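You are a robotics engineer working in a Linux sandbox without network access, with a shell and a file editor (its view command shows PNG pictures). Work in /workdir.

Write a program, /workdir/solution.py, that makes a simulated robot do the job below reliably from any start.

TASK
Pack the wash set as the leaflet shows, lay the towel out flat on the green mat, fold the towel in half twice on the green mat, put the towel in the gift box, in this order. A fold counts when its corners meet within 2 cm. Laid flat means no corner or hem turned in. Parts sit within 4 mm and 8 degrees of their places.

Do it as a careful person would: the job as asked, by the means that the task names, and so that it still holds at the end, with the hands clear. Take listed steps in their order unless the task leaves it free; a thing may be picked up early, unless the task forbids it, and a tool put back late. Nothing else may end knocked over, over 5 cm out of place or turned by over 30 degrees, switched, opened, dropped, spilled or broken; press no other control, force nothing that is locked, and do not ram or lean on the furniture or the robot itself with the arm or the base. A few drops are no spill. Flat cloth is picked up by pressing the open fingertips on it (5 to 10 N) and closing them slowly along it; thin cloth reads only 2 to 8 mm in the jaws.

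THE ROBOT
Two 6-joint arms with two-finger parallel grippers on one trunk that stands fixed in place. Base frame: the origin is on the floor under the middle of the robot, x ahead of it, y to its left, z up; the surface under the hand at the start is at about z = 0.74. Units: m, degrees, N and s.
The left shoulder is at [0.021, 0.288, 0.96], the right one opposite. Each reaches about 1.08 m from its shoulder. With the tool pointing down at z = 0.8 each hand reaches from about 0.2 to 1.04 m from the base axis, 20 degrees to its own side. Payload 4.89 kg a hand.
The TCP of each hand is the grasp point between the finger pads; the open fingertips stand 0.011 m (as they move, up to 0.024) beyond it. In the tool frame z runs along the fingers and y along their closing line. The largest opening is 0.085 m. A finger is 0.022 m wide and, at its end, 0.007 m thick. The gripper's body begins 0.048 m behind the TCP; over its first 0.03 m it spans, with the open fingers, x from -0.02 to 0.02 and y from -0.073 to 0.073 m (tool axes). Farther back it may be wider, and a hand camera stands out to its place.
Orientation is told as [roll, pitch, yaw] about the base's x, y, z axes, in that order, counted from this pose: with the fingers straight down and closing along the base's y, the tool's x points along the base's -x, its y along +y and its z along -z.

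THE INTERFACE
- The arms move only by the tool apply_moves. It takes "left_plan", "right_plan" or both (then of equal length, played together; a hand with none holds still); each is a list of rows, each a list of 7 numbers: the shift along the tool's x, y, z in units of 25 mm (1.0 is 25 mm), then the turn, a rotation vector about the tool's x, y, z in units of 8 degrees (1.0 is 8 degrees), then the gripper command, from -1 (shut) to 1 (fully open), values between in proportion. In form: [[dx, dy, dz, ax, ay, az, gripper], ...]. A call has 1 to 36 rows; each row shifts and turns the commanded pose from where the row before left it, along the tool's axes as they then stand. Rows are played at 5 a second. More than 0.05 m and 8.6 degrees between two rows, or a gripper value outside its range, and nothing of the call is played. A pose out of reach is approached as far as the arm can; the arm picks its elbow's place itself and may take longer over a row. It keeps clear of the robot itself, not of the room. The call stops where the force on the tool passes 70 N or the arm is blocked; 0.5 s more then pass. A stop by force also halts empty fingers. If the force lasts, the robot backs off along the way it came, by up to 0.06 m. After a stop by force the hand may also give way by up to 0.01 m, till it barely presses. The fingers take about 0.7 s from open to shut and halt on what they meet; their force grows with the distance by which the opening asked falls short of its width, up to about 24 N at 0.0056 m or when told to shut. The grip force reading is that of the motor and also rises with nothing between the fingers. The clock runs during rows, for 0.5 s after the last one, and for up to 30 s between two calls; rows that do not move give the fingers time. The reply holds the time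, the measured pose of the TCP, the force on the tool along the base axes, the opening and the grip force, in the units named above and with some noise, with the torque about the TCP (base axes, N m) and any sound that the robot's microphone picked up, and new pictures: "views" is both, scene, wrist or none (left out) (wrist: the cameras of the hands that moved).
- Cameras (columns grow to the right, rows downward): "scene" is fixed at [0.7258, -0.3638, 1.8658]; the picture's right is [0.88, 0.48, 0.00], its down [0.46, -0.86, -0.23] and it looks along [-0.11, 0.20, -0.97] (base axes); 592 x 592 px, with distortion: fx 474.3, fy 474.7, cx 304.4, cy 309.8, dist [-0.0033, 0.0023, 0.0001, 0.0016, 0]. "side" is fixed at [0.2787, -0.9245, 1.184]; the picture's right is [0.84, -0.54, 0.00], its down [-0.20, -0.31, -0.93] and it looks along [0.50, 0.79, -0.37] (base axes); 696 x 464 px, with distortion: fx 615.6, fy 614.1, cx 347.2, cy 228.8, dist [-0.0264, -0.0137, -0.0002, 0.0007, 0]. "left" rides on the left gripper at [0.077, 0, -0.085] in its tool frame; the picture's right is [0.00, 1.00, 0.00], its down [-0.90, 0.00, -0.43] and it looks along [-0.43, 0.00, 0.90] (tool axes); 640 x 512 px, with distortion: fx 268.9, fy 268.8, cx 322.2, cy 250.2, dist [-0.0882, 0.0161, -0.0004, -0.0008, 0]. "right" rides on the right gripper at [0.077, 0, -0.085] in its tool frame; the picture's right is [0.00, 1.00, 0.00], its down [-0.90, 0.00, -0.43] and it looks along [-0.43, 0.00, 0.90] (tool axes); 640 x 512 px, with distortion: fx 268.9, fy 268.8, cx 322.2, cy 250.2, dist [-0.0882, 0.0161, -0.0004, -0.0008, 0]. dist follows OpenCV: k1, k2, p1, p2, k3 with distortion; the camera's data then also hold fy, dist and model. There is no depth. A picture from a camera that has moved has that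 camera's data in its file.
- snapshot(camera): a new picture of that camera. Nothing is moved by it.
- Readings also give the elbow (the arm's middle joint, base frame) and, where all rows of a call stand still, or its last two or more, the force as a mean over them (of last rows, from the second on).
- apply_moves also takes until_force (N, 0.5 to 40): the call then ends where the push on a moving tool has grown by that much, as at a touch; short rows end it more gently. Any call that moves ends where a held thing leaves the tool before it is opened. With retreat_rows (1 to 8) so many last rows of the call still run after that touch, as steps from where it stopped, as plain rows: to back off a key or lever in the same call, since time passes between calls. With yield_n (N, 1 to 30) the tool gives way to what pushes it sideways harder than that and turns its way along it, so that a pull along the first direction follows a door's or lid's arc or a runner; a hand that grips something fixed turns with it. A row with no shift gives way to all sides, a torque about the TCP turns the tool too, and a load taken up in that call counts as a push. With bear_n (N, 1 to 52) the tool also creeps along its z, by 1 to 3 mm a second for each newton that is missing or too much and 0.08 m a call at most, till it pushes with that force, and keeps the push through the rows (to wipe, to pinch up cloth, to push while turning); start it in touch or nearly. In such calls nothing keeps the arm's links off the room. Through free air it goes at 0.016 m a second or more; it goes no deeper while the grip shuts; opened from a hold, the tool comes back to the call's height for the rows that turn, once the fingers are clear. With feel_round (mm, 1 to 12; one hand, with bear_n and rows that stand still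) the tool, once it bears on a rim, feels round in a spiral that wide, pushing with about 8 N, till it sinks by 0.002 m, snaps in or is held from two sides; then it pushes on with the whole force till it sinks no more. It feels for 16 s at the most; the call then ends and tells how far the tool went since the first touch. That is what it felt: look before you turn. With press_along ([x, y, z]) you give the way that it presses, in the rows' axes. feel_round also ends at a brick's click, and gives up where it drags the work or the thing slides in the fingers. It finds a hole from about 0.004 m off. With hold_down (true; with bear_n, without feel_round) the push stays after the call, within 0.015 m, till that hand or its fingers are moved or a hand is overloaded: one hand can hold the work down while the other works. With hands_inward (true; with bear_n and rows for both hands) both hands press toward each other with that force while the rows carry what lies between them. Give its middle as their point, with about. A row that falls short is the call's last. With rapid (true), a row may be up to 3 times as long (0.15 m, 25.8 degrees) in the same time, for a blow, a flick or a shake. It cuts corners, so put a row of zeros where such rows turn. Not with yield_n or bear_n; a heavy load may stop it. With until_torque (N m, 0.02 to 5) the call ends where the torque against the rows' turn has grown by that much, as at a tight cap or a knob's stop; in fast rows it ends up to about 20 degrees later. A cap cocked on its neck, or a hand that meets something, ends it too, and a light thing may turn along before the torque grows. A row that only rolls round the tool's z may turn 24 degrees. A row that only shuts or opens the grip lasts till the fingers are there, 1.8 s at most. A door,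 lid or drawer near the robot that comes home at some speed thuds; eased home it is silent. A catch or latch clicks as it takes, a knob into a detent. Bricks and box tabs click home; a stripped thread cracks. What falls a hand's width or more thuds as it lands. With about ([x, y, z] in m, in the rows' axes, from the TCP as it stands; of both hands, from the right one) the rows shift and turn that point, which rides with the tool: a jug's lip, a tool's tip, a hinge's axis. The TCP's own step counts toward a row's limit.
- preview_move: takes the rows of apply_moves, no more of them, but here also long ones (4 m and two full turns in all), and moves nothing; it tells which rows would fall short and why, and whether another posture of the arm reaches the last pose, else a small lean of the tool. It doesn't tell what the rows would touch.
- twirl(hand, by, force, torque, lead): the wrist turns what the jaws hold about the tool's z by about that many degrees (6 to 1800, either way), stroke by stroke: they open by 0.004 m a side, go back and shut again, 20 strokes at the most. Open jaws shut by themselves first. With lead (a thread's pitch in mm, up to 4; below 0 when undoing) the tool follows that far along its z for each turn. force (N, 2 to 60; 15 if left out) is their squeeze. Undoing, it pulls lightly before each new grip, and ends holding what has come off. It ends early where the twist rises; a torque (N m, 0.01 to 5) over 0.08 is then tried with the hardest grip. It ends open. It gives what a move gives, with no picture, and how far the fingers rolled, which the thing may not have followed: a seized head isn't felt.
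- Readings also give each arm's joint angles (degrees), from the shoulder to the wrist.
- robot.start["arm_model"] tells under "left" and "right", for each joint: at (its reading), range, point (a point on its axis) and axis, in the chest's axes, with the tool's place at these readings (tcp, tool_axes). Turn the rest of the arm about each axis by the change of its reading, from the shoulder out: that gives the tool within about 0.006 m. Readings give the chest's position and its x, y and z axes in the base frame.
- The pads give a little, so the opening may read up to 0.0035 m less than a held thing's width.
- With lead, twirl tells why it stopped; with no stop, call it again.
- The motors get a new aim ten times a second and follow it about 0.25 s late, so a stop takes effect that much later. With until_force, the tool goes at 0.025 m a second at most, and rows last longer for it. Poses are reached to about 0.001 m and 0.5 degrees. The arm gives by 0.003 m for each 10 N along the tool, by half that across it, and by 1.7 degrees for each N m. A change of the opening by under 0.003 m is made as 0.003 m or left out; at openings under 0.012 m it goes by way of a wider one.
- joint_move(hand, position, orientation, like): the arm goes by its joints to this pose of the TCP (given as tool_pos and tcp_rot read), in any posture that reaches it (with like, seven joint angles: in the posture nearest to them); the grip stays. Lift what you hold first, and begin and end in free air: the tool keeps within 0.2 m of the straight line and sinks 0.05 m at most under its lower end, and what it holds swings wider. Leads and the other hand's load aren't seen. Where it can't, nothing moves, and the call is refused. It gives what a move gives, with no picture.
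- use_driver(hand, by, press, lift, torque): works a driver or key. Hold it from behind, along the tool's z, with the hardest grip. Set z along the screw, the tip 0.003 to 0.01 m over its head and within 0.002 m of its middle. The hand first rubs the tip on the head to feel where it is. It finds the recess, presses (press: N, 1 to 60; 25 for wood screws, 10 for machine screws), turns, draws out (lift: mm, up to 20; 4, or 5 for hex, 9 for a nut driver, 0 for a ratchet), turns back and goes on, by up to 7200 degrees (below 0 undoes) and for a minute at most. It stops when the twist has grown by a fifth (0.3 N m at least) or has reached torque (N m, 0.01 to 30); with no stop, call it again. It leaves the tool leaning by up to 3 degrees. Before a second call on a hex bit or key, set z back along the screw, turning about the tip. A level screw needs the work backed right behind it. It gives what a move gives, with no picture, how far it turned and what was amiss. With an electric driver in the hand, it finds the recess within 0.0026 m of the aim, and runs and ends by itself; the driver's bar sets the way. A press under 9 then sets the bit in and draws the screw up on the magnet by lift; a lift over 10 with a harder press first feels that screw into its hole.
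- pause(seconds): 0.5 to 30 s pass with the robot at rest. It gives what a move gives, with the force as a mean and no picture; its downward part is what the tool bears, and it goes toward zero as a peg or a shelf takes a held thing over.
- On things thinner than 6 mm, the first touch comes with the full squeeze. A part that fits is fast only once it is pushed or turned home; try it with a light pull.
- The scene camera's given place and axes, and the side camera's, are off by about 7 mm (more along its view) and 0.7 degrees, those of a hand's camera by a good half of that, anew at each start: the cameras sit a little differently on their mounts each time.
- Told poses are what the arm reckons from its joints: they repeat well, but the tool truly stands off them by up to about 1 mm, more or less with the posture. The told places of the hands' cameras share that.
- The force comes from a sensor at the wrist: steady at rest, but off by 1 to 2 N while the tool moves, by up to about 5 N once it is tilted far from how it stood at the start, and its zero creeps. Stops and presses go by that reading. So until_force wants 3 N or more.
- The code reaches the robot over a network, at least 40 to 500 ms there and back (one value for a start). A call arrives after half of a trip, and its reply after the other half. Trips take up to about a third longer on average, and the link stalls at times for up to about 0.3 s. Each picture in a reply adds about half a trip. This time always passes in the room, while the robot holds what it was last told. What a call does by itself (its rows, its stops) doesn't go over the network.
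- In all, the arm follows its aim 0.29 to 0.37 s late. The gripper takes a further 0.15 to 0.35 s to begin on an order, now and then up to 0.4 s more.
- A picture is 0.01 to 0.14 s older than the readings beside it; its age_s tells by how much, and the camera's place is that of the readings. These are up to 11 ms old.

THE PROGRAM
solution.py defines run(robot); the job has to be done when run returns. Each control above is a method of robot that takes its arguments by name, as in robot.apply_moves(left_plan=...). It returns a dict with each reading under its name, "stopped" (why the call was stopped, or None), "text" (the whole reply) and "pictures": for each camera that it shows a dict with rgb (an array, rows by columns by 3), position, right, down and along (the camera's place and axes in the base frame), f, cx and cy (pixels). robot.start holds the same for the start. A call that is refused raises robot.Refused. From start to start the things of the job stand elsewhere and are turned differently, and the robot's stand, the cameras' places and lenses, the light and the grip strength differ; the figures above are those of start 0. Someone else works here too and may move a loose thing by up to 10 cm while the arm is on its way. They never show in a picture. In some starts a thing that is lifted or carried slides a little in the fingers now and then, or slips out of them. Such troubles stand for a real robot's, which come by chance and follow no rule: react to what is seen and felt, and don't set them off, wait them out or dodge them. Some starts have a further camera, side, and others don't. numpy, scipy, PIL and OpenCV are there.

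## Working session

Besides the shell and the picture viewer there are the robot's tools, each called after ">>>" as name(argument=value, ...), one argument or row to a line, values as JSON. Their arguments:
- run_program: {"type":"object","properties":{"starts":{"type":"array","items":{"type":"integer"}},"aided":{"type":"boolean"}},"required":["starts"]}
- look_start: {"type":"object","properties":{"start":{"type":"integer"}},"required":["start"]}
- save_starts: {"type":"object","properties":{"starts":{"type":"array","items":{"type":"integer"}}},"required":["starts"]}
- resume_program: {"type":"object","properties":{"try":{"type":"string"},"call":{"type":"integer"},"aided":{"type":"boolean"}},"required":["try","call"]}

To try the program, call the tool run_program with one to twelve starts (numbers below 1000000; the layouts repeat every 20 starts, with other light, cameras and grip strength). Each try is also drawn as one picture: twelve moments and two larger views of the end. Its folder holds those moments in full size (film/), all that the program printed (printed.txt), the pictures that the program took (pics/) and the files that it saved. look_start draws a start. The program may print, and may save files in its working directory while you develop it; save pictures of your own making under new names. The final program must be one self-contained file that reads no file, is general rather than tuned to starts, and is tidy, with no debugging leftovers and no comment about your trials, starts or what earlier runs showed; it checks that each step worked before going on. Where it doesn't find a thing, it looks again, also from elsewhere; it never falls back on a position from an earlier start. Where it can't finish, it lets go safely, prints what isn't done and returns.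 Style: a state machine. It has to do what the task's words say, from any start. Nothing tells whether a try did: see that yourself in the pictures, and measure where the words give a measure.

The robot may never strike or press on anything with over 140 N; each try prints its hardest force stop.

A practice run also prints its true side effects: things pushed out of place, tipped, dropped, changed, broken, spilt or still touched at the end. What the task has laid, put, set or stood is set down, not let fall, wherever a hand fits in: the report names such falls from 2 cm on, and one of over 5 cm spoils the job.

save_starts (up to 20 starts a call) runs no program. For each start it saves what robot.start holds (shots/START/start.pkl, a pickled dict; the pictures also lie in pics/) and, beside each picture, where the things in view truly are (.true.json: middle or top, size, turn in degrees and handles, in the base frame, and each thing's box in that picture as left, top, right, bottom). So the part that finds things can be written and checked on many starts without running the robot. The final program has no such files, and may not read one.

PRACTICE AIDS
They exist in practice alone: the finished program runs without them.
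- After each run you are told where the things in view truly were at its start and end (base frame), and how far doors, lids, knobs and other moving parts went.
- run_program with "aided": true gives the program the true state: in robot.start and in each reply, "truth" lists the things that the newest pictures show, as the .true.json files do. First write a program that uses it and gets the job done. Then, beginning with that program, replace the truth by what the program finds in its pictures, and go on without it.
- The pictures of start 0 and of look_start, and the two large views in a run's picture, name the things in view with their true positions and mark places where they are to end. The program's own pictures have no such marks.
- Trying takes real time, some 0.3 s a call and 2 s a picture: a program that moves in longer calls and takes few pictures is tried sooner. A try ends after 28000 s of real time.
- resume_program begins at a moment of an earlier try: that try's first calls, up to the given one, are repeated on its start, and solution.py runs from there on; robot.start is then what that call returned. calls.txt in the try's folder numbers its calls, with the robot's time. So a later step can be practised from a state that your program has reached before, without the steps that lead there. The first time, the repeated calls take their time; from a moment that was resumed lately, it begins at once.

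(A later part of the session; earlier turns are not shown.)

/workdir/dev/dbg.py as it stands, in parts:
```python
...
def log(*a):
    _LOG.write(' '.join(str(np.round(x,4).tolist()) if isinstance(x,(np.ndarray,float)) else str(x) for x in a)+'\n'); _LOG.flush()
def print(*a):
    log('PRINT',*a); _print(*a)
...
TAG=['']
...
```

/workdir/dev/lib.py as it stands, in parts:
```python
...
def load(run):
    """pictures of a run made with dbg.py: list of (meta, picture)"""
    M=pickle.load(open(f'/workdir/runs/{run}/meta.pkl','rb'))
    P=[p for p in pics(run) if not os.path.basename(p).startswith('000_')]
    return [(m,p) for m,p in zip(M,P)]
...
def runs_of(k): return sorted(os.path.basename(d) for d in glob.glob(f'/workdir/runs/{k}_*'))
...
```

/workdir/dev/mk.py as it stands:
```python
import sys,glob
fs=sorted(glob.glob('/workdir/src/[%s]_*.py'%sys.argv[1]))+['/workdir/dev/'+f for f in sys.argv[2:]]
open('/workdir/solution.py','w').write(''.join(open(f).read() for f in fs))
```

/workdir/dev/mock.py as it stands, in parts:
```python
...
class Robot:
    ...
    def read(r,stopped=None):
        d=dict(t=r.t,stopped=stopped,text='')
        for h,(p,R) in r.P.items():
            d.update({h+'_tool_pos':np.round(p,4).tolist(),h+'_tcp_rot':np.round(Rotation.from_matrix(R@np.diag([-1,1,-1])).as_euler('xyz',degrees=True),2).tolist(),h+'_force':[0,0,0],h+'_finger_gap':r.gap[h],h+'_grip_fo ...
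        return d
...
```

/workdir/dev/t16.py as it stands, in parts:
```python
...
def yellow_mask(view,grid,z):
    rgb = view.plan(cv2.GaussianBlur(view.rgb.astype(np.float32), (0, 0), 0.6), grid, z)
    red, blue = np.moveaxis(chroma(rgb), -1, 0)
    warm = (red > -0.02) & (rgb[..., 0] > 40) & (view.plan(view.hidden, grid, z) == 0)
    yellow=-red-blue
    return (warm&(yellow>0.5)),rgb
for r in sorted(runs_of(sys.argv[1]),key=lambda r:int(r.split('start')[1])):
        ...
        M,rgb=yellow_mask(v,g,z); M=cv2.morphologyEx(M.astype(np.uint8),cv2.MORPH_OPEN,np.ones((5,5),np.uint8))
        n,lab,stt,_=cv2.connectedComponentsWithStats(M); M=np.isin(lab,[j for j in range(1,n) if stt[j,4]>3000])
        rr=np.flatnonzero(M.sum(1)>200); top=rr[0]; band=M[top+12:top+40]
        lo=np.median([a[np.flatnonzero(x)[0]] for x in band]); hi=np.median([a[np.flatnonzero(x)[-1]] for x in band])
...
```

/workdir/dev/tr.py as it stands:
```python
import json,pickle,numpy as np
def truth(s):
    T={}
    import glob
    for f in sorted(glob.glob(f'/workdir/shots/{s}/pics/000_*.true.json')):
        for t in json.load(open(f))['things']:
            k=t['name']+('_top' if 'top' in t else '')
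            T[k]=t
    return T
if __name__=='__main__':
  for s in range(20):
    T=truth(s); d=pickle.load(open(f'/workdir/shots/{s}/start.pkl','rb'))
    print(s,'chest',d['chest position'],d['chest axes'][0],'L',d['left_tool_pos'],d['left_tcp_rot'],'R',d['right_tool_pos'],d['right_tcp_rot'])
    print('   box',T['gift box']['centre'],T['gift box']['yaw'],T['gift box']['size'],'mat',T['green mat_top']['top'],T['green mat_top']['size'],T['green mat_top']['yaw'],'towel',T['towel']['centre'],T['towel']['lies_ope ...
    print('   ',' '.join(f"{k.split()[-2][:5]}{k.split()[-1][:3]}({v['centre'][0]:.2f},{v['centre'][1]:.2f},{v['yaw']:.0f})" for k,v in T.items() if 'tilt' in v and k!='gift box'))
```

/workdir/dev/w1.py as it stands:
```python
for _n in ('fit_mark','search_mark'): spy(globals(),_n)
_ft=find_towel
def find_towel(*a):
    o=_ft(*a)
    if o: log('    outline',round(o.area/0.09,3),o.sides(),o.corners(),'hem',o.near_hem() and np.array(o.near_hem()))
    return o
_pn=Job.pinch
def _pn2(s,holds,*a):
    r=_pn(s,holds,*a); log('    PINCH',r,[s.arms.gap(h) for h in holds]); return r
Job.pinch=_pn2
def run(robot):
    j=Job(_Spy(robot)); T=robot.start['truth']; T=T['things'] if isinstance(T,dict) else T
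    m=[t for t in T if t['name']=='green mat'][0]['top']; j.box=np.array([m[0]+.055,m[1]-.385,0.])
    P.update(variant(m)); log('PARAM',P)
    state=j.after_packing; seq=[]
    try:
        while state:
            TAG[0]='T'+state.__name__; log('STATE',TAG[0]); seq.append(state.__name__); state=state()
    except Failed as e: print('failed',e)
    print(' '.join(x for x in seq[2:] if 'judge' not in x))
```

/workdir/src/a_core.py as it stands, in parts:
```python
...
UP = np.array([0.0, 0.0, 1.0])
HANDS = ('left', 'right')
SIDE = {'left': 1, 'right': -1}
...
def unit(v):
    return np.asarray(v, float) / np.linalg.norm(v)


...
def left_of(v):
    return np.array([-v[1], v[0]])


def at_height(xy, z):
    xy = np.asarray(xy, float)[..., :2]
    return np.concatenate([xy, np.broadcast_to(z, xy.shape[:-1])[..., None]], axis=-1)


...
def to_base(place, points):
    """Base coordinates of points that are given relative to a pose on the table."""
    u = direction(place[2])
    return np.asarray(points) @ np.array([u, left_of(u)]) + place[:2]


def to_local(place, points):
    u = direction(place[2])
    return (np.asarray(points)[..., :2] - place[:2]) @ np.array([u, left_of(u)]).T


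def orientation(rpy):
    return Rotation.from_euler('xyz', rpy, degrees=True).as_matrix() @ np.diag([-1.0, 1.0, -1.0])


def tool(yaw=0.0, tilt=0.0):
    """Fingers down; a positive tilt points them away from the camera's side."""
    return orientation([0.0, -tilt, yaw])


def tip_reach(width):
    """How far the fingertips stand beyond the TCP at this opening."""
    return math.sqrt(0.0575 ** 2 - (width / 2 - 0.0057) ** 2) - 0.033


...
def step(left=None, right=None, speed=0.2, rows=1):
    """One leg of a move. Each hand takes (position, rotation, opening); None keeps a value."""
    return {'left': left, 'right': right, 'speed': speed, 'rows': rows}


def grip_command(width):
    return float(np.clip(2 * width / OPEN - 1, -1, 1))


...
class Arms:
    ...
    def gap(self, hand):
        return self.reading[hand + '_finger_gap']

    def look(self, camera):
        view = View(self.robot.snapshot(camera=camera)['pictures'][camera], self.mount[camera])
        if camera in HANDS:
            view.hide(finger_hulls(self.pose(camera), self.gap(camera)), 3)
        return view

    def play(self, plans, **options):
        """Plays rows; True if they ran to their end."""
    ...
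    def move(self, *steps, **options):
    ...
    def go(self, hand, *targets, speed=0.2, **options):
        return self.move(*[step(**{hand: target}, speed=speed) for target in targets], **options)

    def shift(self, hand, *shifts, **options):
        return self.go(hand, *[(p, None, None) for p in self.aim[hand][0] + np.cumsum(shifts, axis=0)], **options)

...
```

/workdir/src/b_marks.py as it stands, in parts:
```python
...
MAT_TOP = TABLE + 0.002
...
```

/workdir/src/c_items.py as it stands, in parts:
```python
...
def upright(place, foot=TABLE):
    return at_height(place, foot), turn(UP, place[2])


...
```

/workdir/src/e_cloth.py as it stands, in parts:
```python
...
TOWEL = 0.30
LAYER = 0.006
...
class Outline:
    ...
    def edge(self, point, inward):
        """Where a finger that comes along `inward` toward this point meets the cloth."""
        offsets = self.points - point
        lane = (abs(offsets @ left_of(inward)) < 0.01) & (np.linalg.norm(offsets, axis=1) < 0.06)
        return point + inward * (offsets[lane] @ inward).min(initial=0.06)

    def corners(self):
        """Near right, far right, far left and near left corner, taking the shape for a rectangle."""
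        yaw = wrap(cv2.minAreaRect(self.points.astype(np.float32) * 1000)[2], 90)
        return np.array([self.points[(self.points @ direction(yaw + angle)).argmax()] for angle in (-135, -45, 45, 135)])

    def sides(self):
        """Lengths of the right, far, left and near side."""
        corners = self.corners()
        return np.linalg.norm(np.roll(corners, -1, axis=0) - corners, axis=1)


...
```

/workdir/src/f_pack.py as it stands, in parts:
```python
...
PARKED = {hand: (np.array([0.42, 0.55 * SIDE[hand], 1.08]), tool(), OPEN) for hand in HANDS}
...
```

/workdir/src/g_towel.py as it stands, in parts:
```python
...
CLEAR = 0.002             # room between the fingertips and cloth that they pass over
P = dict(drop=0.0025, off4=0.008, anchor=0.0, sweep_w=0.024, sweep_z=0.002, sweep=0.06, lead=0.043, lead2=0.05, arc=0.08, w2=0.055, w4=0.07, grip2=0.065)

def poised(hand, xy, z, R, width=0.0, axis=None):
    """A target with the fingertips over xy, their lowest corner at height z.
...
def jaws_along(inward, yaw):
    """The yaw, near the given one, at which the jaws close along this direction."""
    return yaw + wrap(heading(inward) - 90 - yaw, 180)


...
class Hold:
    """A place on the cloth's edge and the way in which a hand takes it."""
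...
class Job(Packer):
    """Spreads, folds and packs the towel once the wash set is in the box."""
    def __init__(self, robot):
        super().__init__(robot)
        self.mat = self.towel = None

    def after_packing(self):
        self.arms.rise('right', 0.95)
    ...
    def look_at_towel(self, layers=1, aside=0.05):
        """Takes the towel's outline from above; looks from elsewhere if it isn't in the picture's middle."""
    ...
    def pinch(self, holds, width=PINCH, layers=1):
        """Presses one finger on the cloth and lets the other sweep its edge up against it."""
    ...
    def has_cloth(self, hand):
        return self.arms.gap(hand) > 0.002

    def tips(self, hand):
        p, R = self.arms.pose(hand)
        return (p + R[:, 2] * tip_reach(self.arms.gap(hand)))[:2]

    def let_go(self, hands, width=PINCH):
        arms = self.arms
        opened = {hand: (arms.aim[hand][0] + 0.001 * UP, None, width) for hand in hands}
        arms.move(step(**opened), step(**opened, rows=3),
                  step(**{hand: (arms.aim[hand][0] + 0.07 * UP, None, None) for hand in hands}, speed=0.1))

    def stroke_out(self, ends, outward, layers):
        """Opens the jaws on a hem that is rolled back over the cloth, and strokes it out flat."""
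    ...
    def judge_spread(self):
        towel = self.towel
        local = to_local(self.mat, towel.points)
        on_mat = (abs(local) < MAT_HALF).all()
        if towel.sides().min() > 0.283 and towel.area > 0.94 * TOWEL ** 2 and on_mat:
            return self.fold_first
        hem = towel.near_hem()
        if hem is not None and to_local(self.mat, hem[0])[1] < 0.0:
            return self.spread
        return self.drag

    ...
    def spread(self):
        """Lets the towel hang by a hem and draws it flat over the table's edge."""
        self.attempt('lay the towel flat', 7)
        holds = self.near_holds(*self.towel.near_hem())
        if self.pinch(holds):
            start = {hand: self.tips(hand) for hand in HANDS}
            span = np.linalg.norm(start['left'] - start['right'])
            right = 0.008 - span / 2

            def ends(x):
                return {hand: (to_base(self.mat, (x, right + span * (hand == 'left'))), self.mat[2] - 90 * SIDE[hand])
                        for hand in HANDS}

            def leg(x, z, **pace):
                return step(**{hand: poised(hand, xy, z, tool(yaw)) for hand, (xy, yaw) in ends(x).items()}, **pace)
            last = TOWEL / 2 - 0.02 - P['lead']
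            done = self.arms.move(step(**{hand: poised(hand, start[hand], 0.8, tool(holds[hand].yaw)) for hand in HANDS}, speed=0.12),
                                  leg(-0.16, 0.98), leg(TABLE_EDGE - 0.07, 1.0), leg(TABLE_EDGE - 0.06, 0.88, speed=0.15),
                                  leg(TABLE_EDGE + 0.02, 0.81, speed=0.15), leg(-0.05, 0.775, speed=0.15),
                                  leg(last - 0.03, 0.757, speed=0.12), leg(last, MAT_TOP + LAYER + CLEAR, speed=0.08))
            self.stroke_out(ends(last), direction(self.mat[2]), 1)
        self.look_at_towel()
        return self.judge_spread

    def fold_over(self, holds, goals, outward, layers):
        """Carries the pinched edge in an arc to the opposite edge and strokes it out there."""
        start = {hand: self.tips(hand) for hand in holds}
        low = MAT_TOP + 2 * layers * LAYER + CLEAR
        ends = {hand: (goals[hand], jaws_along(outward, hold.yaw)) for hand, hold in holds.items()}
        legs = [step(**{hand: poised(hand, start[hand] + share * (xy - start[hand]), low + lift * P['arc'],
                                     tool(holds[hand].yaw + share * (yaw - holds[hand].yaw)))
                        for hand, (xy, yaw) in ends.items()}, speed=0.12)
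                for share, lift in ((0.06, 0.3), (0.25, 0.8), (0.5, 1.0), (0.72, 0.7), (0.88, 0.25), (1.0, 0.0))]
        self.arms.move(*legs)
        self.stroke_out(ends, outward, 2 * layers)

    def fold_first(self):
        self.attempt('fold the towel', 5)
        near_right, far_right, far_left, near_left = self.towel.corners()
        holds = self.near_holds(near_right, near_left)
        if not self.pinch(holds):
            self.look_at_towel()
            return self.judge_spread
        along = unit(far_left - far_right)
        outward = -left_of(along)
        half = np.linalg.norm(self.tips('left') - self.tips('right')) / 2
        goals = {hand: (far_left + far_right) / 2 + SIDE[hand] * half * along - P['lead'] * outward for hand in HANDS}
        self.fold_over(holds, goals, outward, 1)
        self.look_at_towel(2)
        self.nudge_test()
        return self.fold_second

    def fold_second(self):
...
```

View /workdir/v/a.png

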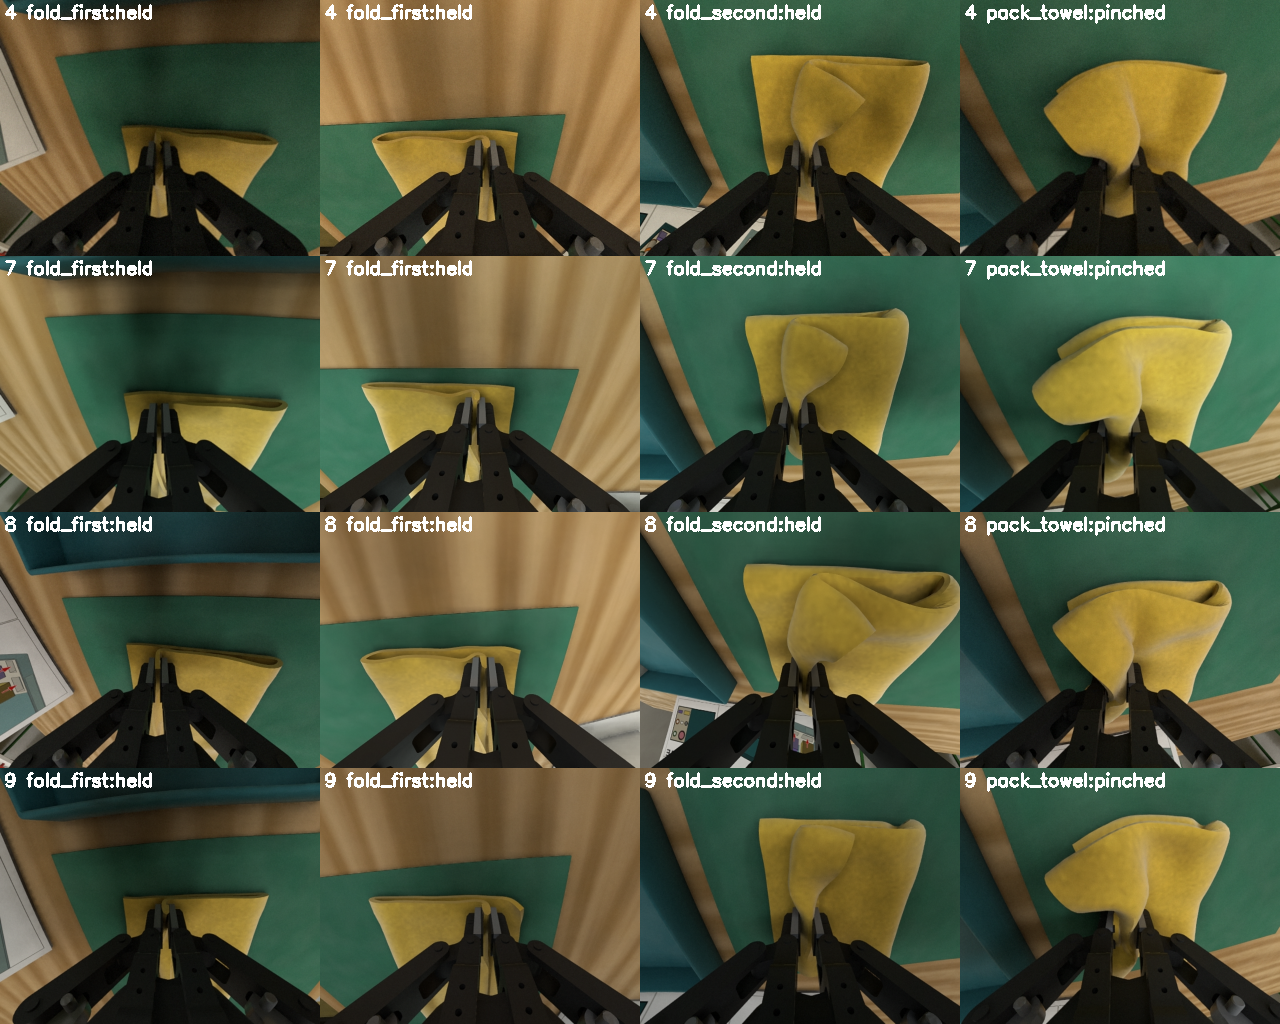

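```bash
cd /workdir; sed -i 's/ & (view.plan(view.hidden, grid, z) == 0)//; s/(yellow>0.5)/(yellow>0.42)/; s/stt\[j,4\]>3000/stt[j,4]>800/; s/M.sum(1)>200/M.sum(1)>150/; s/top+12:top+40/top+6:top+26/g' dev/t16.py; python3 dev/t16.py 012 | sort -k2,2 -s
```

```text
4 first right loop -101.5 hem 38.5 len 140.0 side 23 | off along 3.7 across -4.2 gap 0.0065
4 first left loop -111.7 hem 30.5 len 142.3 side 17 | off along 1.1 across -1.9 gap 0.0052
7 first right loop -118.0 hem 38.8 len 156.8 side 13 | off along -10.1 across -5.9 gap 0.0031
7 first left loop -110.5 hem 36.5 len 147.0 side 19 | off along -5.0 across -4.0 gap 0.0043
8 first right loop -111.2 hem 37.5 len 148.8 side 13 | off along -11.2 across -4.5 gap 0.004
8 first left loop -111.7 hem 37.5 len 149.3 side 17 | off along 1.3 across -7.0 gap 0.0052
9 first right loop -99.5 hem 36.0 len 135.5 side 22 | off along -5.3 across -3.6 gap 0.0048
9 first left loop -107.5 hem 35.8 len 143.3 side 15 | off along -1.8 across -2.1 gap 0.0052
10 first right loop -113.7 hem 41.5 len 155.3 side 19 | off along -14.7 across -3.7 gap 0.0029
10 first left loop -109.0 hem 37.5 len 146.5 side 20 | off along 4.1 across -8.5 gap 0.0056
14 first right loop -110.7 hem 47.5 len 158.3 side 17 | off along -15.9 across -1.3 gap 0.0044
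14 first left loop -106.5 hem 48.0 len 154.5 side 20 | off along -9.5 across -5.2 gap 0.0048
17 first right loop -110.0 hem 48.5 len 158.5 side 16 | off along 4.0 across 1.9 gap 0.0064
17 first left loop -110.5 hem 33.0 len 143.5 side 19 | off along 8.9 across -7.2 gap 0.0048
4 second left loop -101.5 hem 42.5 len 144.0 side 82 | off along 10.0 across 1.9 gap 0.0085
7 second left loop -95.7 hem 42.0 len 137.8 side 80 | off along 16.5 across -2.3 gap 0.0077
8 second left loop -97.2 hem 43.0 len 140.3 side 80 | off along 20.8 across 5.0 gap 0.008
9 second left loop -96.5 hem 37.5 len 134.0 side 79 | off along 15.5 across -0.9 gap 0.0092
10 second left loop -96.5 hem 44.0 len 140.5 side 85 | off along 13.2 across -0.1 gap 0.0091
14 second left loop -92.7 hem 55.5 len 148.3 side 77 | off along 12.6 across 9.8 gap 0.0079
17 second left loop -102.7 hem 44.5 len 147.3 side 83 | off along 22.0 across 15.7 gap 0.0081
```

View /workdir/v/a.png

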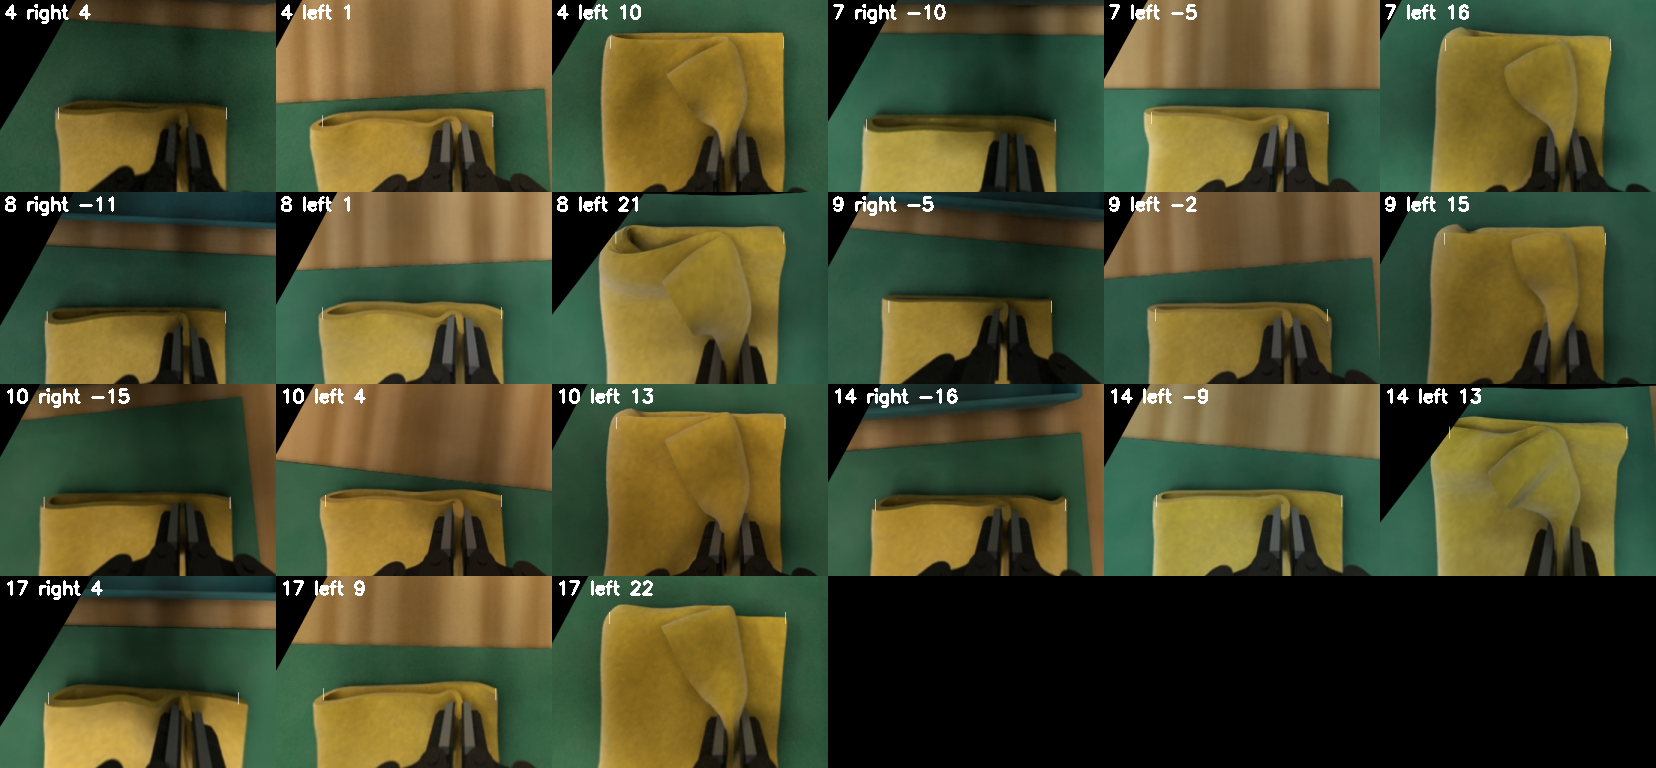

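```bash
cd /workdir; cat > dev/t17.py <<'E'
from lib import *
for r in sorted(runs_of(sys.argv[1]),key=lambda r:int(r.split('start')[1])):
    L=load(r)
    for i,(m,p) in enumerate(L):
        if m['tag'] not in('Tfold_first:held','Tfold_second:held'): continue
        st=m['tag'].split(':')[0]; hand=m['camera']
        pre=[a for a,_ in L[:i] if ':' not in a['tag'] and a['camera']=='left'][-1]; post=[a for a,_ in L[i:] if a['tag']==st][0]
        pin=[a for a,_ in L[:i] if a['tag']==st+':pinched' and a['camera']==hand][-1]
        C0,Cp,Ch,C1=[np.array(a['truth']['towel']['own_corners']) for a in(pre,pin,m,post)]
        k=np.argsort(C0[:,1])
        if 'first' in st:
            k=k[2:] if hand=='left' else k[:2]; t,b=sorted(k,key=lambda i:C0[i,0]); t,b=[t],[b]; out=unit((C0[b]-C0[t])[0,:2])
        else: t,b=k[2:],k[:2]; out=unit((C0[b]-C0[t]).mean(0)[:2])
        def rel(a,C):
            rd=a['reading']; R=orientation(rd[hand+'_tcp_rot']); tip=np.array(rd[hand+'_tool_pos'])+R[:,2]*.0244; d=C.mean(0)-tip
            return np.round(np.array([d[:2]@out,d[:2]@left_of(out),d[2]])*1e3).astype(int).tolist()
        f=lambda d:np.round(np.array([d.mean(0)[:2]@out,d.mean(0)[:2]@left_of(out)])*1e3).astype(int).tolist()
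        print(r[9:].ljust(2),st[6:],hand[0],'edge0',rel(pin,C0[t]),'pin',rel(pin,Cp[t]),'held',rel(m,Ch[t]),'end',rel(m,C1[t])[:2],'| bot',rel(m,Ch[b])[:2],'mv',f(Cp[b]-C0[b]),f(Ch[b]-Cp[b]),f(C1[b]-Ch[b]),'gap',pin['reading'][hand+'_finger_gap'],m['reading'][hand+'_finger_gap'],'rot',np.round(m['reading'][hand+'_tcp_rot'][:2]).astype(int).tolist())
E
python3 dev/t17.py 012 | sort -k2,2 -s | tr -d ','; grep -h "t=" runs/012_start14/log.txt | tail -1 | cut -c1-50
```

```text
4  first r edge0 [-20 -17 4] pin [-2 -14 6] held [-2 -14 5] end [45 -15] | bot [39 -21] mv [-15 -2] [11 0] [3 1] gap 0.0068 0.0065 rot [-10 -6]
4  first l edge0 [-22 13 -2] pin [-3 12 1] held [-1 11 2] end [27 15] | bot [30 15] mv [-18 1] [8 -1] [-4 2] gap 0.0059 0.0052 rot [0 0]
7  first r edge0 [-16 -12 9] pin [-2 -5 26] held [-3 -8 25] end [30 -9] | bot [34 -15] mv [-17 -3] [6 0] [6 0] gap 0.0037 0.0031 rot [-8 -5]
7  first l edge0 [-20 17 1] pin [-2 15 2] held [-1 15 3] end [33 14] | bot [36 17] mv [-15 3] [8 -2] [2 1] gap 0.0068 0.0043 rot [-1 0]
8  first r edge0 [-16 -16 7] pin [-1 -11 20] held [-4 -13 20] end [23 -15] | bot [35 -17] mv [-17 -4] [9 0] [-1 -2] gap 0.0048 0.004 rot [-11 -5]
8  first l edge0 [-22 14 -2] pin [-1 12 2] held [-1 12 2] end [38 7] | bot [33 14] mv [-13 3] [8 -1] [3 0] gap 0.0056 0.0052 rot [5 -1]
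9  first r edge0 [-19 -14 7] pin [-3 -13 6] held [-1 -12 5] end [35 -13] | bot [41 -15] mv [-11 -3] [10 0] [-1 -1] gap 0.0078 0.0048 rot [0 0]
9  first l edge0 [-22 13 -1] pin [-3 13 2] held [-2 13 3] end [33 12] | bot [31 11] mv [-14 5] [9 -1] [4 2] gap 0.0063 0.0052 rot [0 0]
4  second l edge0 [-24 59 9] pin [-36 45 1] held [-34 44 12] end [56 63] | bot [45 64] mv [-18 3] [13 0] [0 1] gap 0.0151 0.0085 rot [-1 -4]
7  second l edge0 [-26 63 9] pin [-39 46 2] held [-33 51 12] end [50 70] | bot [32 66] mv [-23 -2] [6 1] [1 2] gap 0.0081 0.0077 rot [0 0]
8  second l edge0 [-24 59 10] pin [-36 42 7] held [-34 41 20] end [61 60] | bot [39 64] mv [-19 0] [8 1] [1 1] gap 0.008 0.008 rot [-8 -16]
9  second l edge0 [-23 60 12] pin [-36 49 5] held [-27 52 17] end [52 65] | bot [35 63] mv [-22 -1] [8 0] [1 1] gap 0.01 0.0092 rot [0 0]
10 first r edge0 [-25 -13 7] pin [-2 -6 25] held [0 -6 26] end [24 -9] | bot [37 -12] mv [-8 0] [5 1] [1 -1] gap 0.0051 0.0029 rot [0 0]
10 first l edge0 [-30 15 -2] pin [-2 15 2] held [-1 15 2] end [44 10] | bot [33 20] mv [-11 3] [5 2] [6 -2] gap 0.0061 0.0056 rot [0 0]
14 first r edge0 [-26 -14 1] pin [-1 -12 5] held [-1 -13 4] end [36 -11] | bot [50 -14] mv [-5 0] [7 0] [2 1] gap 0.0077 0.0044 rot [-3 -1]
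14 first l edge0 [-29 16 -1] pin [-2 14 3] held [0 14 3] end [34 12] | bot [45 17] mv [-7 3] [11 0] [-2 0] gap 0.0077 0.0048 rot [0 0]
17 first r edge0 [-20 -13 7] pin [-2 -9 7] held [-3 -10 5] end [53 -12] | bot [46 -11] mv [-14 -3] [20 2] [3 1] gap 0.0072 0.0064 rot [-17 -10]
17 first l edge0 [-23 16 0] pin [-2 10 2] held [-2 10 3] end [41 13] | bot [27 20] mv [-17 5] [6 2] [5 0] gap 0.0064 0.0048 rot [0 0]
10 second l edge0 [-34 55 9] pin [-38 40 6] held [-31 45 13] end [51 58] | bot [38 58] mv [-16 0] [6 0] [0 0] gap 0.0104 0.0091 rot [0 0]
14 second l edge0 [-34 60 9] pin [-37 47 8] held [-37 44 17] end [59 56] | bot [47 65] mv [-11 1] [9 0] [0 0] gap 0.0108 0.0079 rot [-14 -17]
17 second l edge0 [-23 53 10] pin [-31 41 9] held [-23 47 12] end [47 55] | bot [36 68] mv [-20 3] [8 2] [-10 3] gap 0.0085 0.0081 rot [0 0]
  [pack_towel] t=193.2/641 r p=[0.855, -0.3199, 0.
```

```bash
cd /workdir; for s in 4 7 8 10; do grep -A3 -E "STATE Tfold_first" runs/012_start$s/log.txt | grep pinch | sed 's/gf=[0-9.]*//g' | cut -c1-260; done; grep -A3 -E "STATE Tfold_second|STATE Tpack" runs/012_start7/log.txt | grep pinch | cut -c1-200; grep -h -B2 -A12 -i "bear" runs/012_start7/texts.txt | head -30 | cut -c1-400
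```

```text
  [pinch] t=70.4/216 l p=[0.6893, 0.2799, 0.7715] r=[4.6, -0.3, -91.8] F=[-0.2, 0.2, -0.3] gap=0.0448  r p=[0.6778, 0.0165, 0.7705] r=[-4.3, 0.0, 88.0] F=[-0.1, 0.1, 0.3] gap=0.0448  
  [pinch] t=80.9/268 r p=[0.6797, 0.017, 0.769] r=[-5.1, 0.0, 87.9] F=[1.6, -0.1, 7.2] gap=0.0068  l p=[0.6902, 0.2795, 0.771] r=[4.8, -0.3, -91.7] F=[0.3, -1.7, 7.0] gap=0.0059  
  [pinch] t=76.9/214 l p=[0.6178, 0.3641, 0.7719] r=[4.6, -0.1, -88.5] F=[0.1, 0.2, 0.2] gap=0.045  r p=[0.6214, 0.1004, 0.7707] r=[-4.5, 0.3, 91.7] F=[-0.1, -0.1, 0.5] gap=0.0453  
  [pinch] t=89.2/276 r p=[0.6228, 0.101, 0.7684] r=[-5.0, -0.4, 91.7] F=[0.1, 1.3, 7.2] gap=0.0037  l p=[0.6191, 0.3641, 0.7685] r=[5.0, 0.0, -88.5] F=[0.4, 0.9, 6.0] gap=0.0068  
  [pinch] t=73.9/224 l p=[0.7258, 0.2098, 0.7709] r=[3.1, -0.1, -91.6] F=[-0.3, 0.7, 0.3] gap=0.0452  r p=[0.7151, -0.056, 0.772] r=[-3.1, -0.3, 88.3] F=[0.3, 0.0, 0.6] gap=0.0448  
  [pinch] t=82.8/269 r p=[0.7156, -0.056, 0.7694] r=[-3.2, -0.3, 88.3] F=[0.0, 0.8, 7.3] gap=0.0048  l p=[0.7263, 0.2088, 0.771] r=[3.5, 0.2, -91.5] F=[0.9, -2.0, 7.5] gap=0.0056  
  [pinch] t=72.0/200 l p=[0.5294, 0.149, 0.7714] r=[3.1, 0.0, -83.0] F=[0.2, -0.1, -0.4] gap=0.0451  r p=[0.5604, -0.1148, 0.7723] r=[-3.2, -0.1, 96.9] F=[-0.2, 0.5, -0.3] gap=0.0448  
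  [pinch] t=82.6/243 r p=[0.5683, -0.1137, 0.7693] r=[-3.5, 0.0, 96.8] F=[0.6, 0.2, 7.3] gap=0.0051  l p=[0.5374, 0.1494, 0.7712] r=[3.4, -0.2, -83.0] F=[1.8, -1.2, 7.3] gap=0.0061  
  [pinch] t=115.5/348 l p=[0.8307, 0.3604, 0.7749] r=[-7.2, 0.1, -1.1] F=[-1.0, 0.3, -0.2] gap=0.0555 gf=0.1 
  [pinch] t=125.4/386 l p=[0.8312, 0.3585, 0.7704] r=[-7.5, -0.2, -0.9] F=[0.4, -1.0, 7.1] gap=0.0081 gf=36.2 
  [pinch] t=143.3/434 r p=[0.826, 0.1171, 0.7779] r=[9.4, -3.9, 2.3] F=[-0.2, 0.2, 1.0] gap=0.0849 gf=0.1 
  [pinch] t=151.2/467 r p=[0.827, 0.1197, 0.7755] r=[10.1, -4.3, 2.3] F=[0.1, 2.6, 9.3] gap=0.0155 gf=33.6 
```

```bash
cd /workdir; grep -E "STATE|PINCH|\[pinch\]|outline" runs/012_start3/log.txt | head -16 | sed 's/gf=[0-9.]*//g' | cut -c1-170; echo; grep -h PINCH runs/01[12]_*/log.txt | awk '{print $2}' | sort | uniq -c; grep -h -E "^  \[" runs/012_*/log.txt | sed -E 's/.*gf=[0-9.]+ ?//' | sed -E 's/[0-9.]+/N/g' | sort | uniq -c
```

```text
STATE Tafter_packing
STATE Tfind_mat
    outline 0.35 [0.1597, 0.1334, 0.1615, 0.2297] [[0.5322, 0.3234], [0.6799, 0.3841], [0.675, 0.5175], [0.5174, 0.5526]] hem [[0.5338, 0.3223], [0.5189, 0.5539]]
STATE Tjudge_spread
STATE Tdrag
  [pinch] t=18.6/30 l p=[0.5417, 0.3421, 0.7715] r=[4.5, 0.1, -20.4] F=[0.0, -0.5, -0.5] gap=0.0455  
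  [pinch] t=33.7/94 l p=[0.542, 0.3423, 0.7691] r=[4.6, -0.3, -20.2] F=[-0.9, 0.1, 7.0] gap=0.0044  
    PINCH True [0.0044]
    outline 0.362 [0.1611, 0.1369, 0.1629, 0.2286] [[0.5277, 0.32], [0.6748, 0.3857], [0.6726, 0.5226], [0.5118, 0.548]] hem [[0.5294, 0.3191], [0.5118, 0.548]]
    outline 0.365 [0.1675, 0.1349, 0.1654, 0.2289] [[0.5271, 0.3188], [0.6819, 0.3829], [0.6753, 0.5176], [0.5126, 0.5473]] hem [[0.5289, 0.318], [0.5155, 0.55]]
STATE Tjudge_spread
STATE Tdrag
  [pinch] t=44.2/112 l p=[0.5375, 0.3376, 0.7712] r=[4.5, 0.0, -21.9] F=[0.0, -0.2, -0.2] gap=0.0447  
  [pinch] t=54.6/148 l p=[0.5374, 0.3376, 0.769] r=[4.6, -0.1, -21.9] F=[-0.7, 0.0, 6.9] gap=0.0052  
    PINCH True [0.0052]
    outline 0.659 [0.1625, 0.2346, 0.2449, 0.2932] [[0.6154, 0.0428], [0.7252, 0.1626], [0.761, 0.3945], [0.527, 0.3223]] hem [[0.6154, 0.0428], [0.5085, 0.2459]]

     68 True
    310 
      2 stopped in row N (left hand): the held thing left the tool; the commanded pose is now the measured one
      1 stopped in row N (right hand): the held thing left the tool; the commanded pose is now the measured one
```

```bash
cd /workdir; grep -B3 -A3 "left the tool" runs/012_start14/log.txt | sed 's/gf=[0-9.]*//g' | cut -c1-250 | head -12
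python3 - <<'E'
import re
p='/workdir/src/g_towel.py'; s=open(p).read()
s=s.replace("lead2=0.05,","lead2=0.063,")
s=s.replace("return self.arms.gap(hand) > 0.002","return 0.002 < self.arms.gap(hand) < 0.026")
s=s.replace("right = 0.008 - span / 2","right = self.lay_aim[1] - span / 2")
s=s.replace("last = TOWEL / 2 - 0.02 - P['lead']","last = self.lay_aim[0] + TOWEL / 2 - P['lead']")
s=s.replace("        self.mat = self.towel = None\n","        self.mat = self.towel = None\n        self.lay_aim = np.array([-0.012, -0.002])\n")
s=s.replace("""        if towel.sides().min() > 0.283 and towel.area > 0.94 * TOWEL ** 2 and on_mat:
            return self.fold_first
""","""        if towel.sides().min() > 0.283 and towel.area > 0.94 * TOWEL ** 2:
            if on_mat:
                return self.fold_first
            self.lay_aim = np.clip(self.lay_aim - 0.6 * to_local(self.mat, towel.middle), -0.025, 0.025)
""")
old=s[s.index("    def fold_over"):s.index("    def fold_first")]
s=s.replace(old,'''    def fold_over(self, holds, goals, outward, layers):
        """Carries the pinched edge in an arc to the opposite edge and strokes it out there."""
        start = {hand: self.tips(hand) for hand in holds}
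        yaws = {hand: jaws_along(outward, hold.yaw) for hand, hold in holds.items()}

        def arc(*stations):
            return self.arms.move(*[step(**{hand: poised(hand, start[hand] + share * (goals[hand] - start[hand]),
                                                         MAT_TOP + 2 * layers * LAYER + CLEAR + lift * P['arc'],
                                                         tool(hold.yaw + share * (yaws[hand] - hold.yaw)))
                                            for hand, hold in holds.items()}, speed=0.12) for share, lift in stations])
        arc((0.06, 0.3), (0.25, 0.8), (0.5, 1.0), (0.72, 0.7))
        if layers == 1:
            goals = {hand: xy - outward * np.clip(5 * (self.arms.gap(hand) - 0.0048), -0.009, 0.009) for hand, xy in goals.items()}
        arc((0.88, 0.25), (1.0, 0.0))
        self.stroke_out({hand: (goals[hand], yaws[hand]) for hand in holds}, outward, 2 * layers)

''')
s=s.replace("+ SIDE[hand] * half * along - P['lead'] * outward","+ (SIDE[hand] * half - 0.002) * along - P['lead'] * outward")
s=s.replace("""        self.nudge_test()
        return self.fold_second
""","""        return self.draw_near

    def draw_near(self):
        \"\"\"Slides the folded towel toward the robot with both hands, so that they can work on it upright.\"\"\"
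        arms = self.arms
        near_right, _, _, near_left = self.towel.corners()
        along = unit(near_left - near_right)
        spots = {hand: (near_right + near_left) / 2 + 0.1 * SIDE[hand] * along - 0.035 * left_of(along) for hand in HANDS}
        goals = {hand: to_base(self.mat, (-0.115, 0.1 * SIDE[hand] - 0.01)) for hand in HANDS}
        arms.move(*[step(**{hand: poised(hand, spots[hand], z, tool()) for hand in HANDS}, speed=speed)
                    for z, speed in ((0.82, 0.24), (MAT_TOP + 2 * LAYER + CLEAR, 0.1))])
        rest = [0, 0, 0, 0, 0, 0, -1]
        plans = {hand: [rest] * 5 + [[*(arms.aim[hand][1].T @ at_height(goals[hand] - spots[hand], 0.0) / 12 / 0.025), 0, 0, 0, -1]] * 12 + [rest]
                 for hand in HANDS}
        arms.play(plans, bear_n=3.5, press_along=(arms.aim['right'][1].T @ -UP).tolist())
        arms.move(step(**{hand: (arms.aim[hand][0] + 0.07 * UP, None, None) for hand in HANDS}, speed=0.12))
        self.look_at_towel(2)
        return self.fold_second
""")
open(p,'w').write(s)
E
grep -o "With press_along[^.]*\." -r start0 2>/dev/null | head -1
```

```text
  [pinch] t=17.9/28 l p=[0.7896, 0.1825, 0.7714] r=[4.6, 0.1, -20.5] F=[-0.2, -0.2, 0.8] gap=0.0455  
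  [pinch] t=28.3/77 l p=[0.793, 0.1886, 0.7691] r=[4.8, 0.0, -20.4] F=[-0.9, 0.8, 7.3] gap=0.0048  
    PINCH True [0.0048]
  [drag] t=30.7/86 l p=[0.8833, 0.0093, 0.7877] r=[-2.6, -5.0, -0.8] F=[-0.9, -0.3, 0.4] gap=0.0  stopped in row 8 (left hand): the held thing left the tool; the commanded pose is now the measured one
  [let_go] t=33.1/88 l p=[0.8834, 0.0093, 0.8572] r=[-2.7, -5.0, -0.8] F=[-0.5, -0.4, -0.4] gap=0.0449  
  [look_at_towel] t=34.8/90 l p=[0.8103, 0.054, 1.0516] r=[-0.9, -1.7, 0.2] F=[0.1, 0.0, 0.6] gap=0.0851  r p=[0.579, -0.3557, 0.9996] r=[0.2, 0.1, 44.9] F=[-0.3, -0.9, -0.2] gap=0.0851  
   towel [[0.856, 0.385, 0.743], [0.904, 0.27, 0.743], [0.855, 0.044, 0.745], [0.764, 0.267, 0.743]] 0.55
```

```bash
cd /workdir; sed -i "s/, press_along=(arms.aim\['right'\]\[1\].T @ -UP).tolist()//" src/g_towel.py
cat > dev/v3.py <<'E'
_rng=np.random.default_rng(int(_time.time()*1e6)%2**31)
def variant(m): return dict(drop=0.003)
def _probe(s,name,cams=('scene',)):
    t=TAG[0]; TAG[0]=t+':'+name
    for c in cams: s.arms.look(c)
    TAG[0]=t
Job.probe=_probe
_pn3=Job.pinch
def _p(s,holds,*a):
    r=_pn3(s,holds,*a)
    if r and 'drag' not in TAG[0] and 'spread' not in TAG[0]: s.probe('pinched',list(holds))
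    return r
Job.pinch=_p
_so=Job.stroke_out
def _s(s,ends,*a):
    if 'fold' in TAG[0]: s.probe('held',list(ends))
    _so(s,ends,*a)
Job.stroke_out=_s
def trial(s,kind,w):
    A=s.arms; TAG[0]=f'Ttrial {kind} {w}'; log('STATE',TAG[0])
    nr,fr,fl,nl=s.towel.corners(); ey=unit(fl+nl-fr-nr); ex=-left_of(ey)
    A.move(step(left=PARKED['left']))
    if kind in 'OAB':
        mid,inward={'O':((nr+fr)/2,ey),'A':((nl+fl)/2,-ey),'B':((nr+nl)/2,ex)}[kind]
        hold=Hold(s.towel.edge(mid,inward),inward,jaws_along(inward,80 if kind=='B' else 0))
        if s.pinch({'right':hold},w,4):
            p=s.tips('right'); R=tool(hold.yaw); ax=at_height(inward,0.)
            A.go('right',*[poised('right',p+d*inward,z,R) for d,z in ((.01,.8),(.04,.92),(.11,.92),(.102,.9))],speed=.12); s.probe('hang',['right'])
            A.go('right',*[poised('right',p+d*inward,z,R) for d,z in ((.1,.873),(.065,.828),(.035,.788),(.012,.758))],speed=.08)
            s.let_go(['right'],0.06)
    else:
        inward=ey if kind=='Y' else ex
        hold=Hold(s.towel.middle-inward*(w/2-.002),inward,jaws_along(inward,0 if kind=='Y' else 80))
        d=P['drop']; P['drop']=0; ok=s.pinch({'right':hold},w,4); P['drop']=d
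        if ok:
            p=s.tips('right'); R=tool(hold.yaw); ax=at_height(inward,0.)
            A.go('right',poised('right',p,.88,R,0,ax),speed=.12); s.probe('hang',['right'])
            A.go('right',poised('right',p,.8,R,0,ax),speed=.12); A.go('right',poised('right',p,.758,R,0,ax),speed=.05); s.probe('laid',['right'])
            W=np.linspace(.018,w+.001,11)
            A.play({'right':[[0,0,0,0,0,0,-1]]*3+[[0,0,(tip_reach(a)-tip_reach(b))/.025,0,0,0,grip_command(b)] for a,b in zip(W,W[1:])]+[[0,0,0,0,0,0,grip_command(W[-1])]]*3},bear_n=4)
            A.opening['right']=W[-1]; A.shift('right',.08*UP,speed=.1)
    s.look_at_towel(4)
def _trials(s):
    K=[('A',.07),('B',.07),('Y',.084),('X',.084),('A',.05),('B',.05),('O',.05)]
    for i in _rng.permutation(len(K))[:4]:
        trial(s,*K[i])
        if s.towel.area<0.2*.09 or s.towel.area>0.33*.09: break
Job.pack_towel=_trials
E
python3 dev/mk.py a-g dbg.py w1.py v3.py; python3 dev/mock.py 6 2>&1 | tail -8
```

```text
REACH right [0.926 0.142 0.774]
REACH right [0.926 0.142 0.774]
REACH right [0.926 0.142 0.794]
REACH right [0.926 0.142 0.814]
REACH right [0.926 0.142 0.834]
REACH right [0.926 0.142 0.854]
drag spread fold_first draw_near fold_second _trials
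t 114.90000000000002
```

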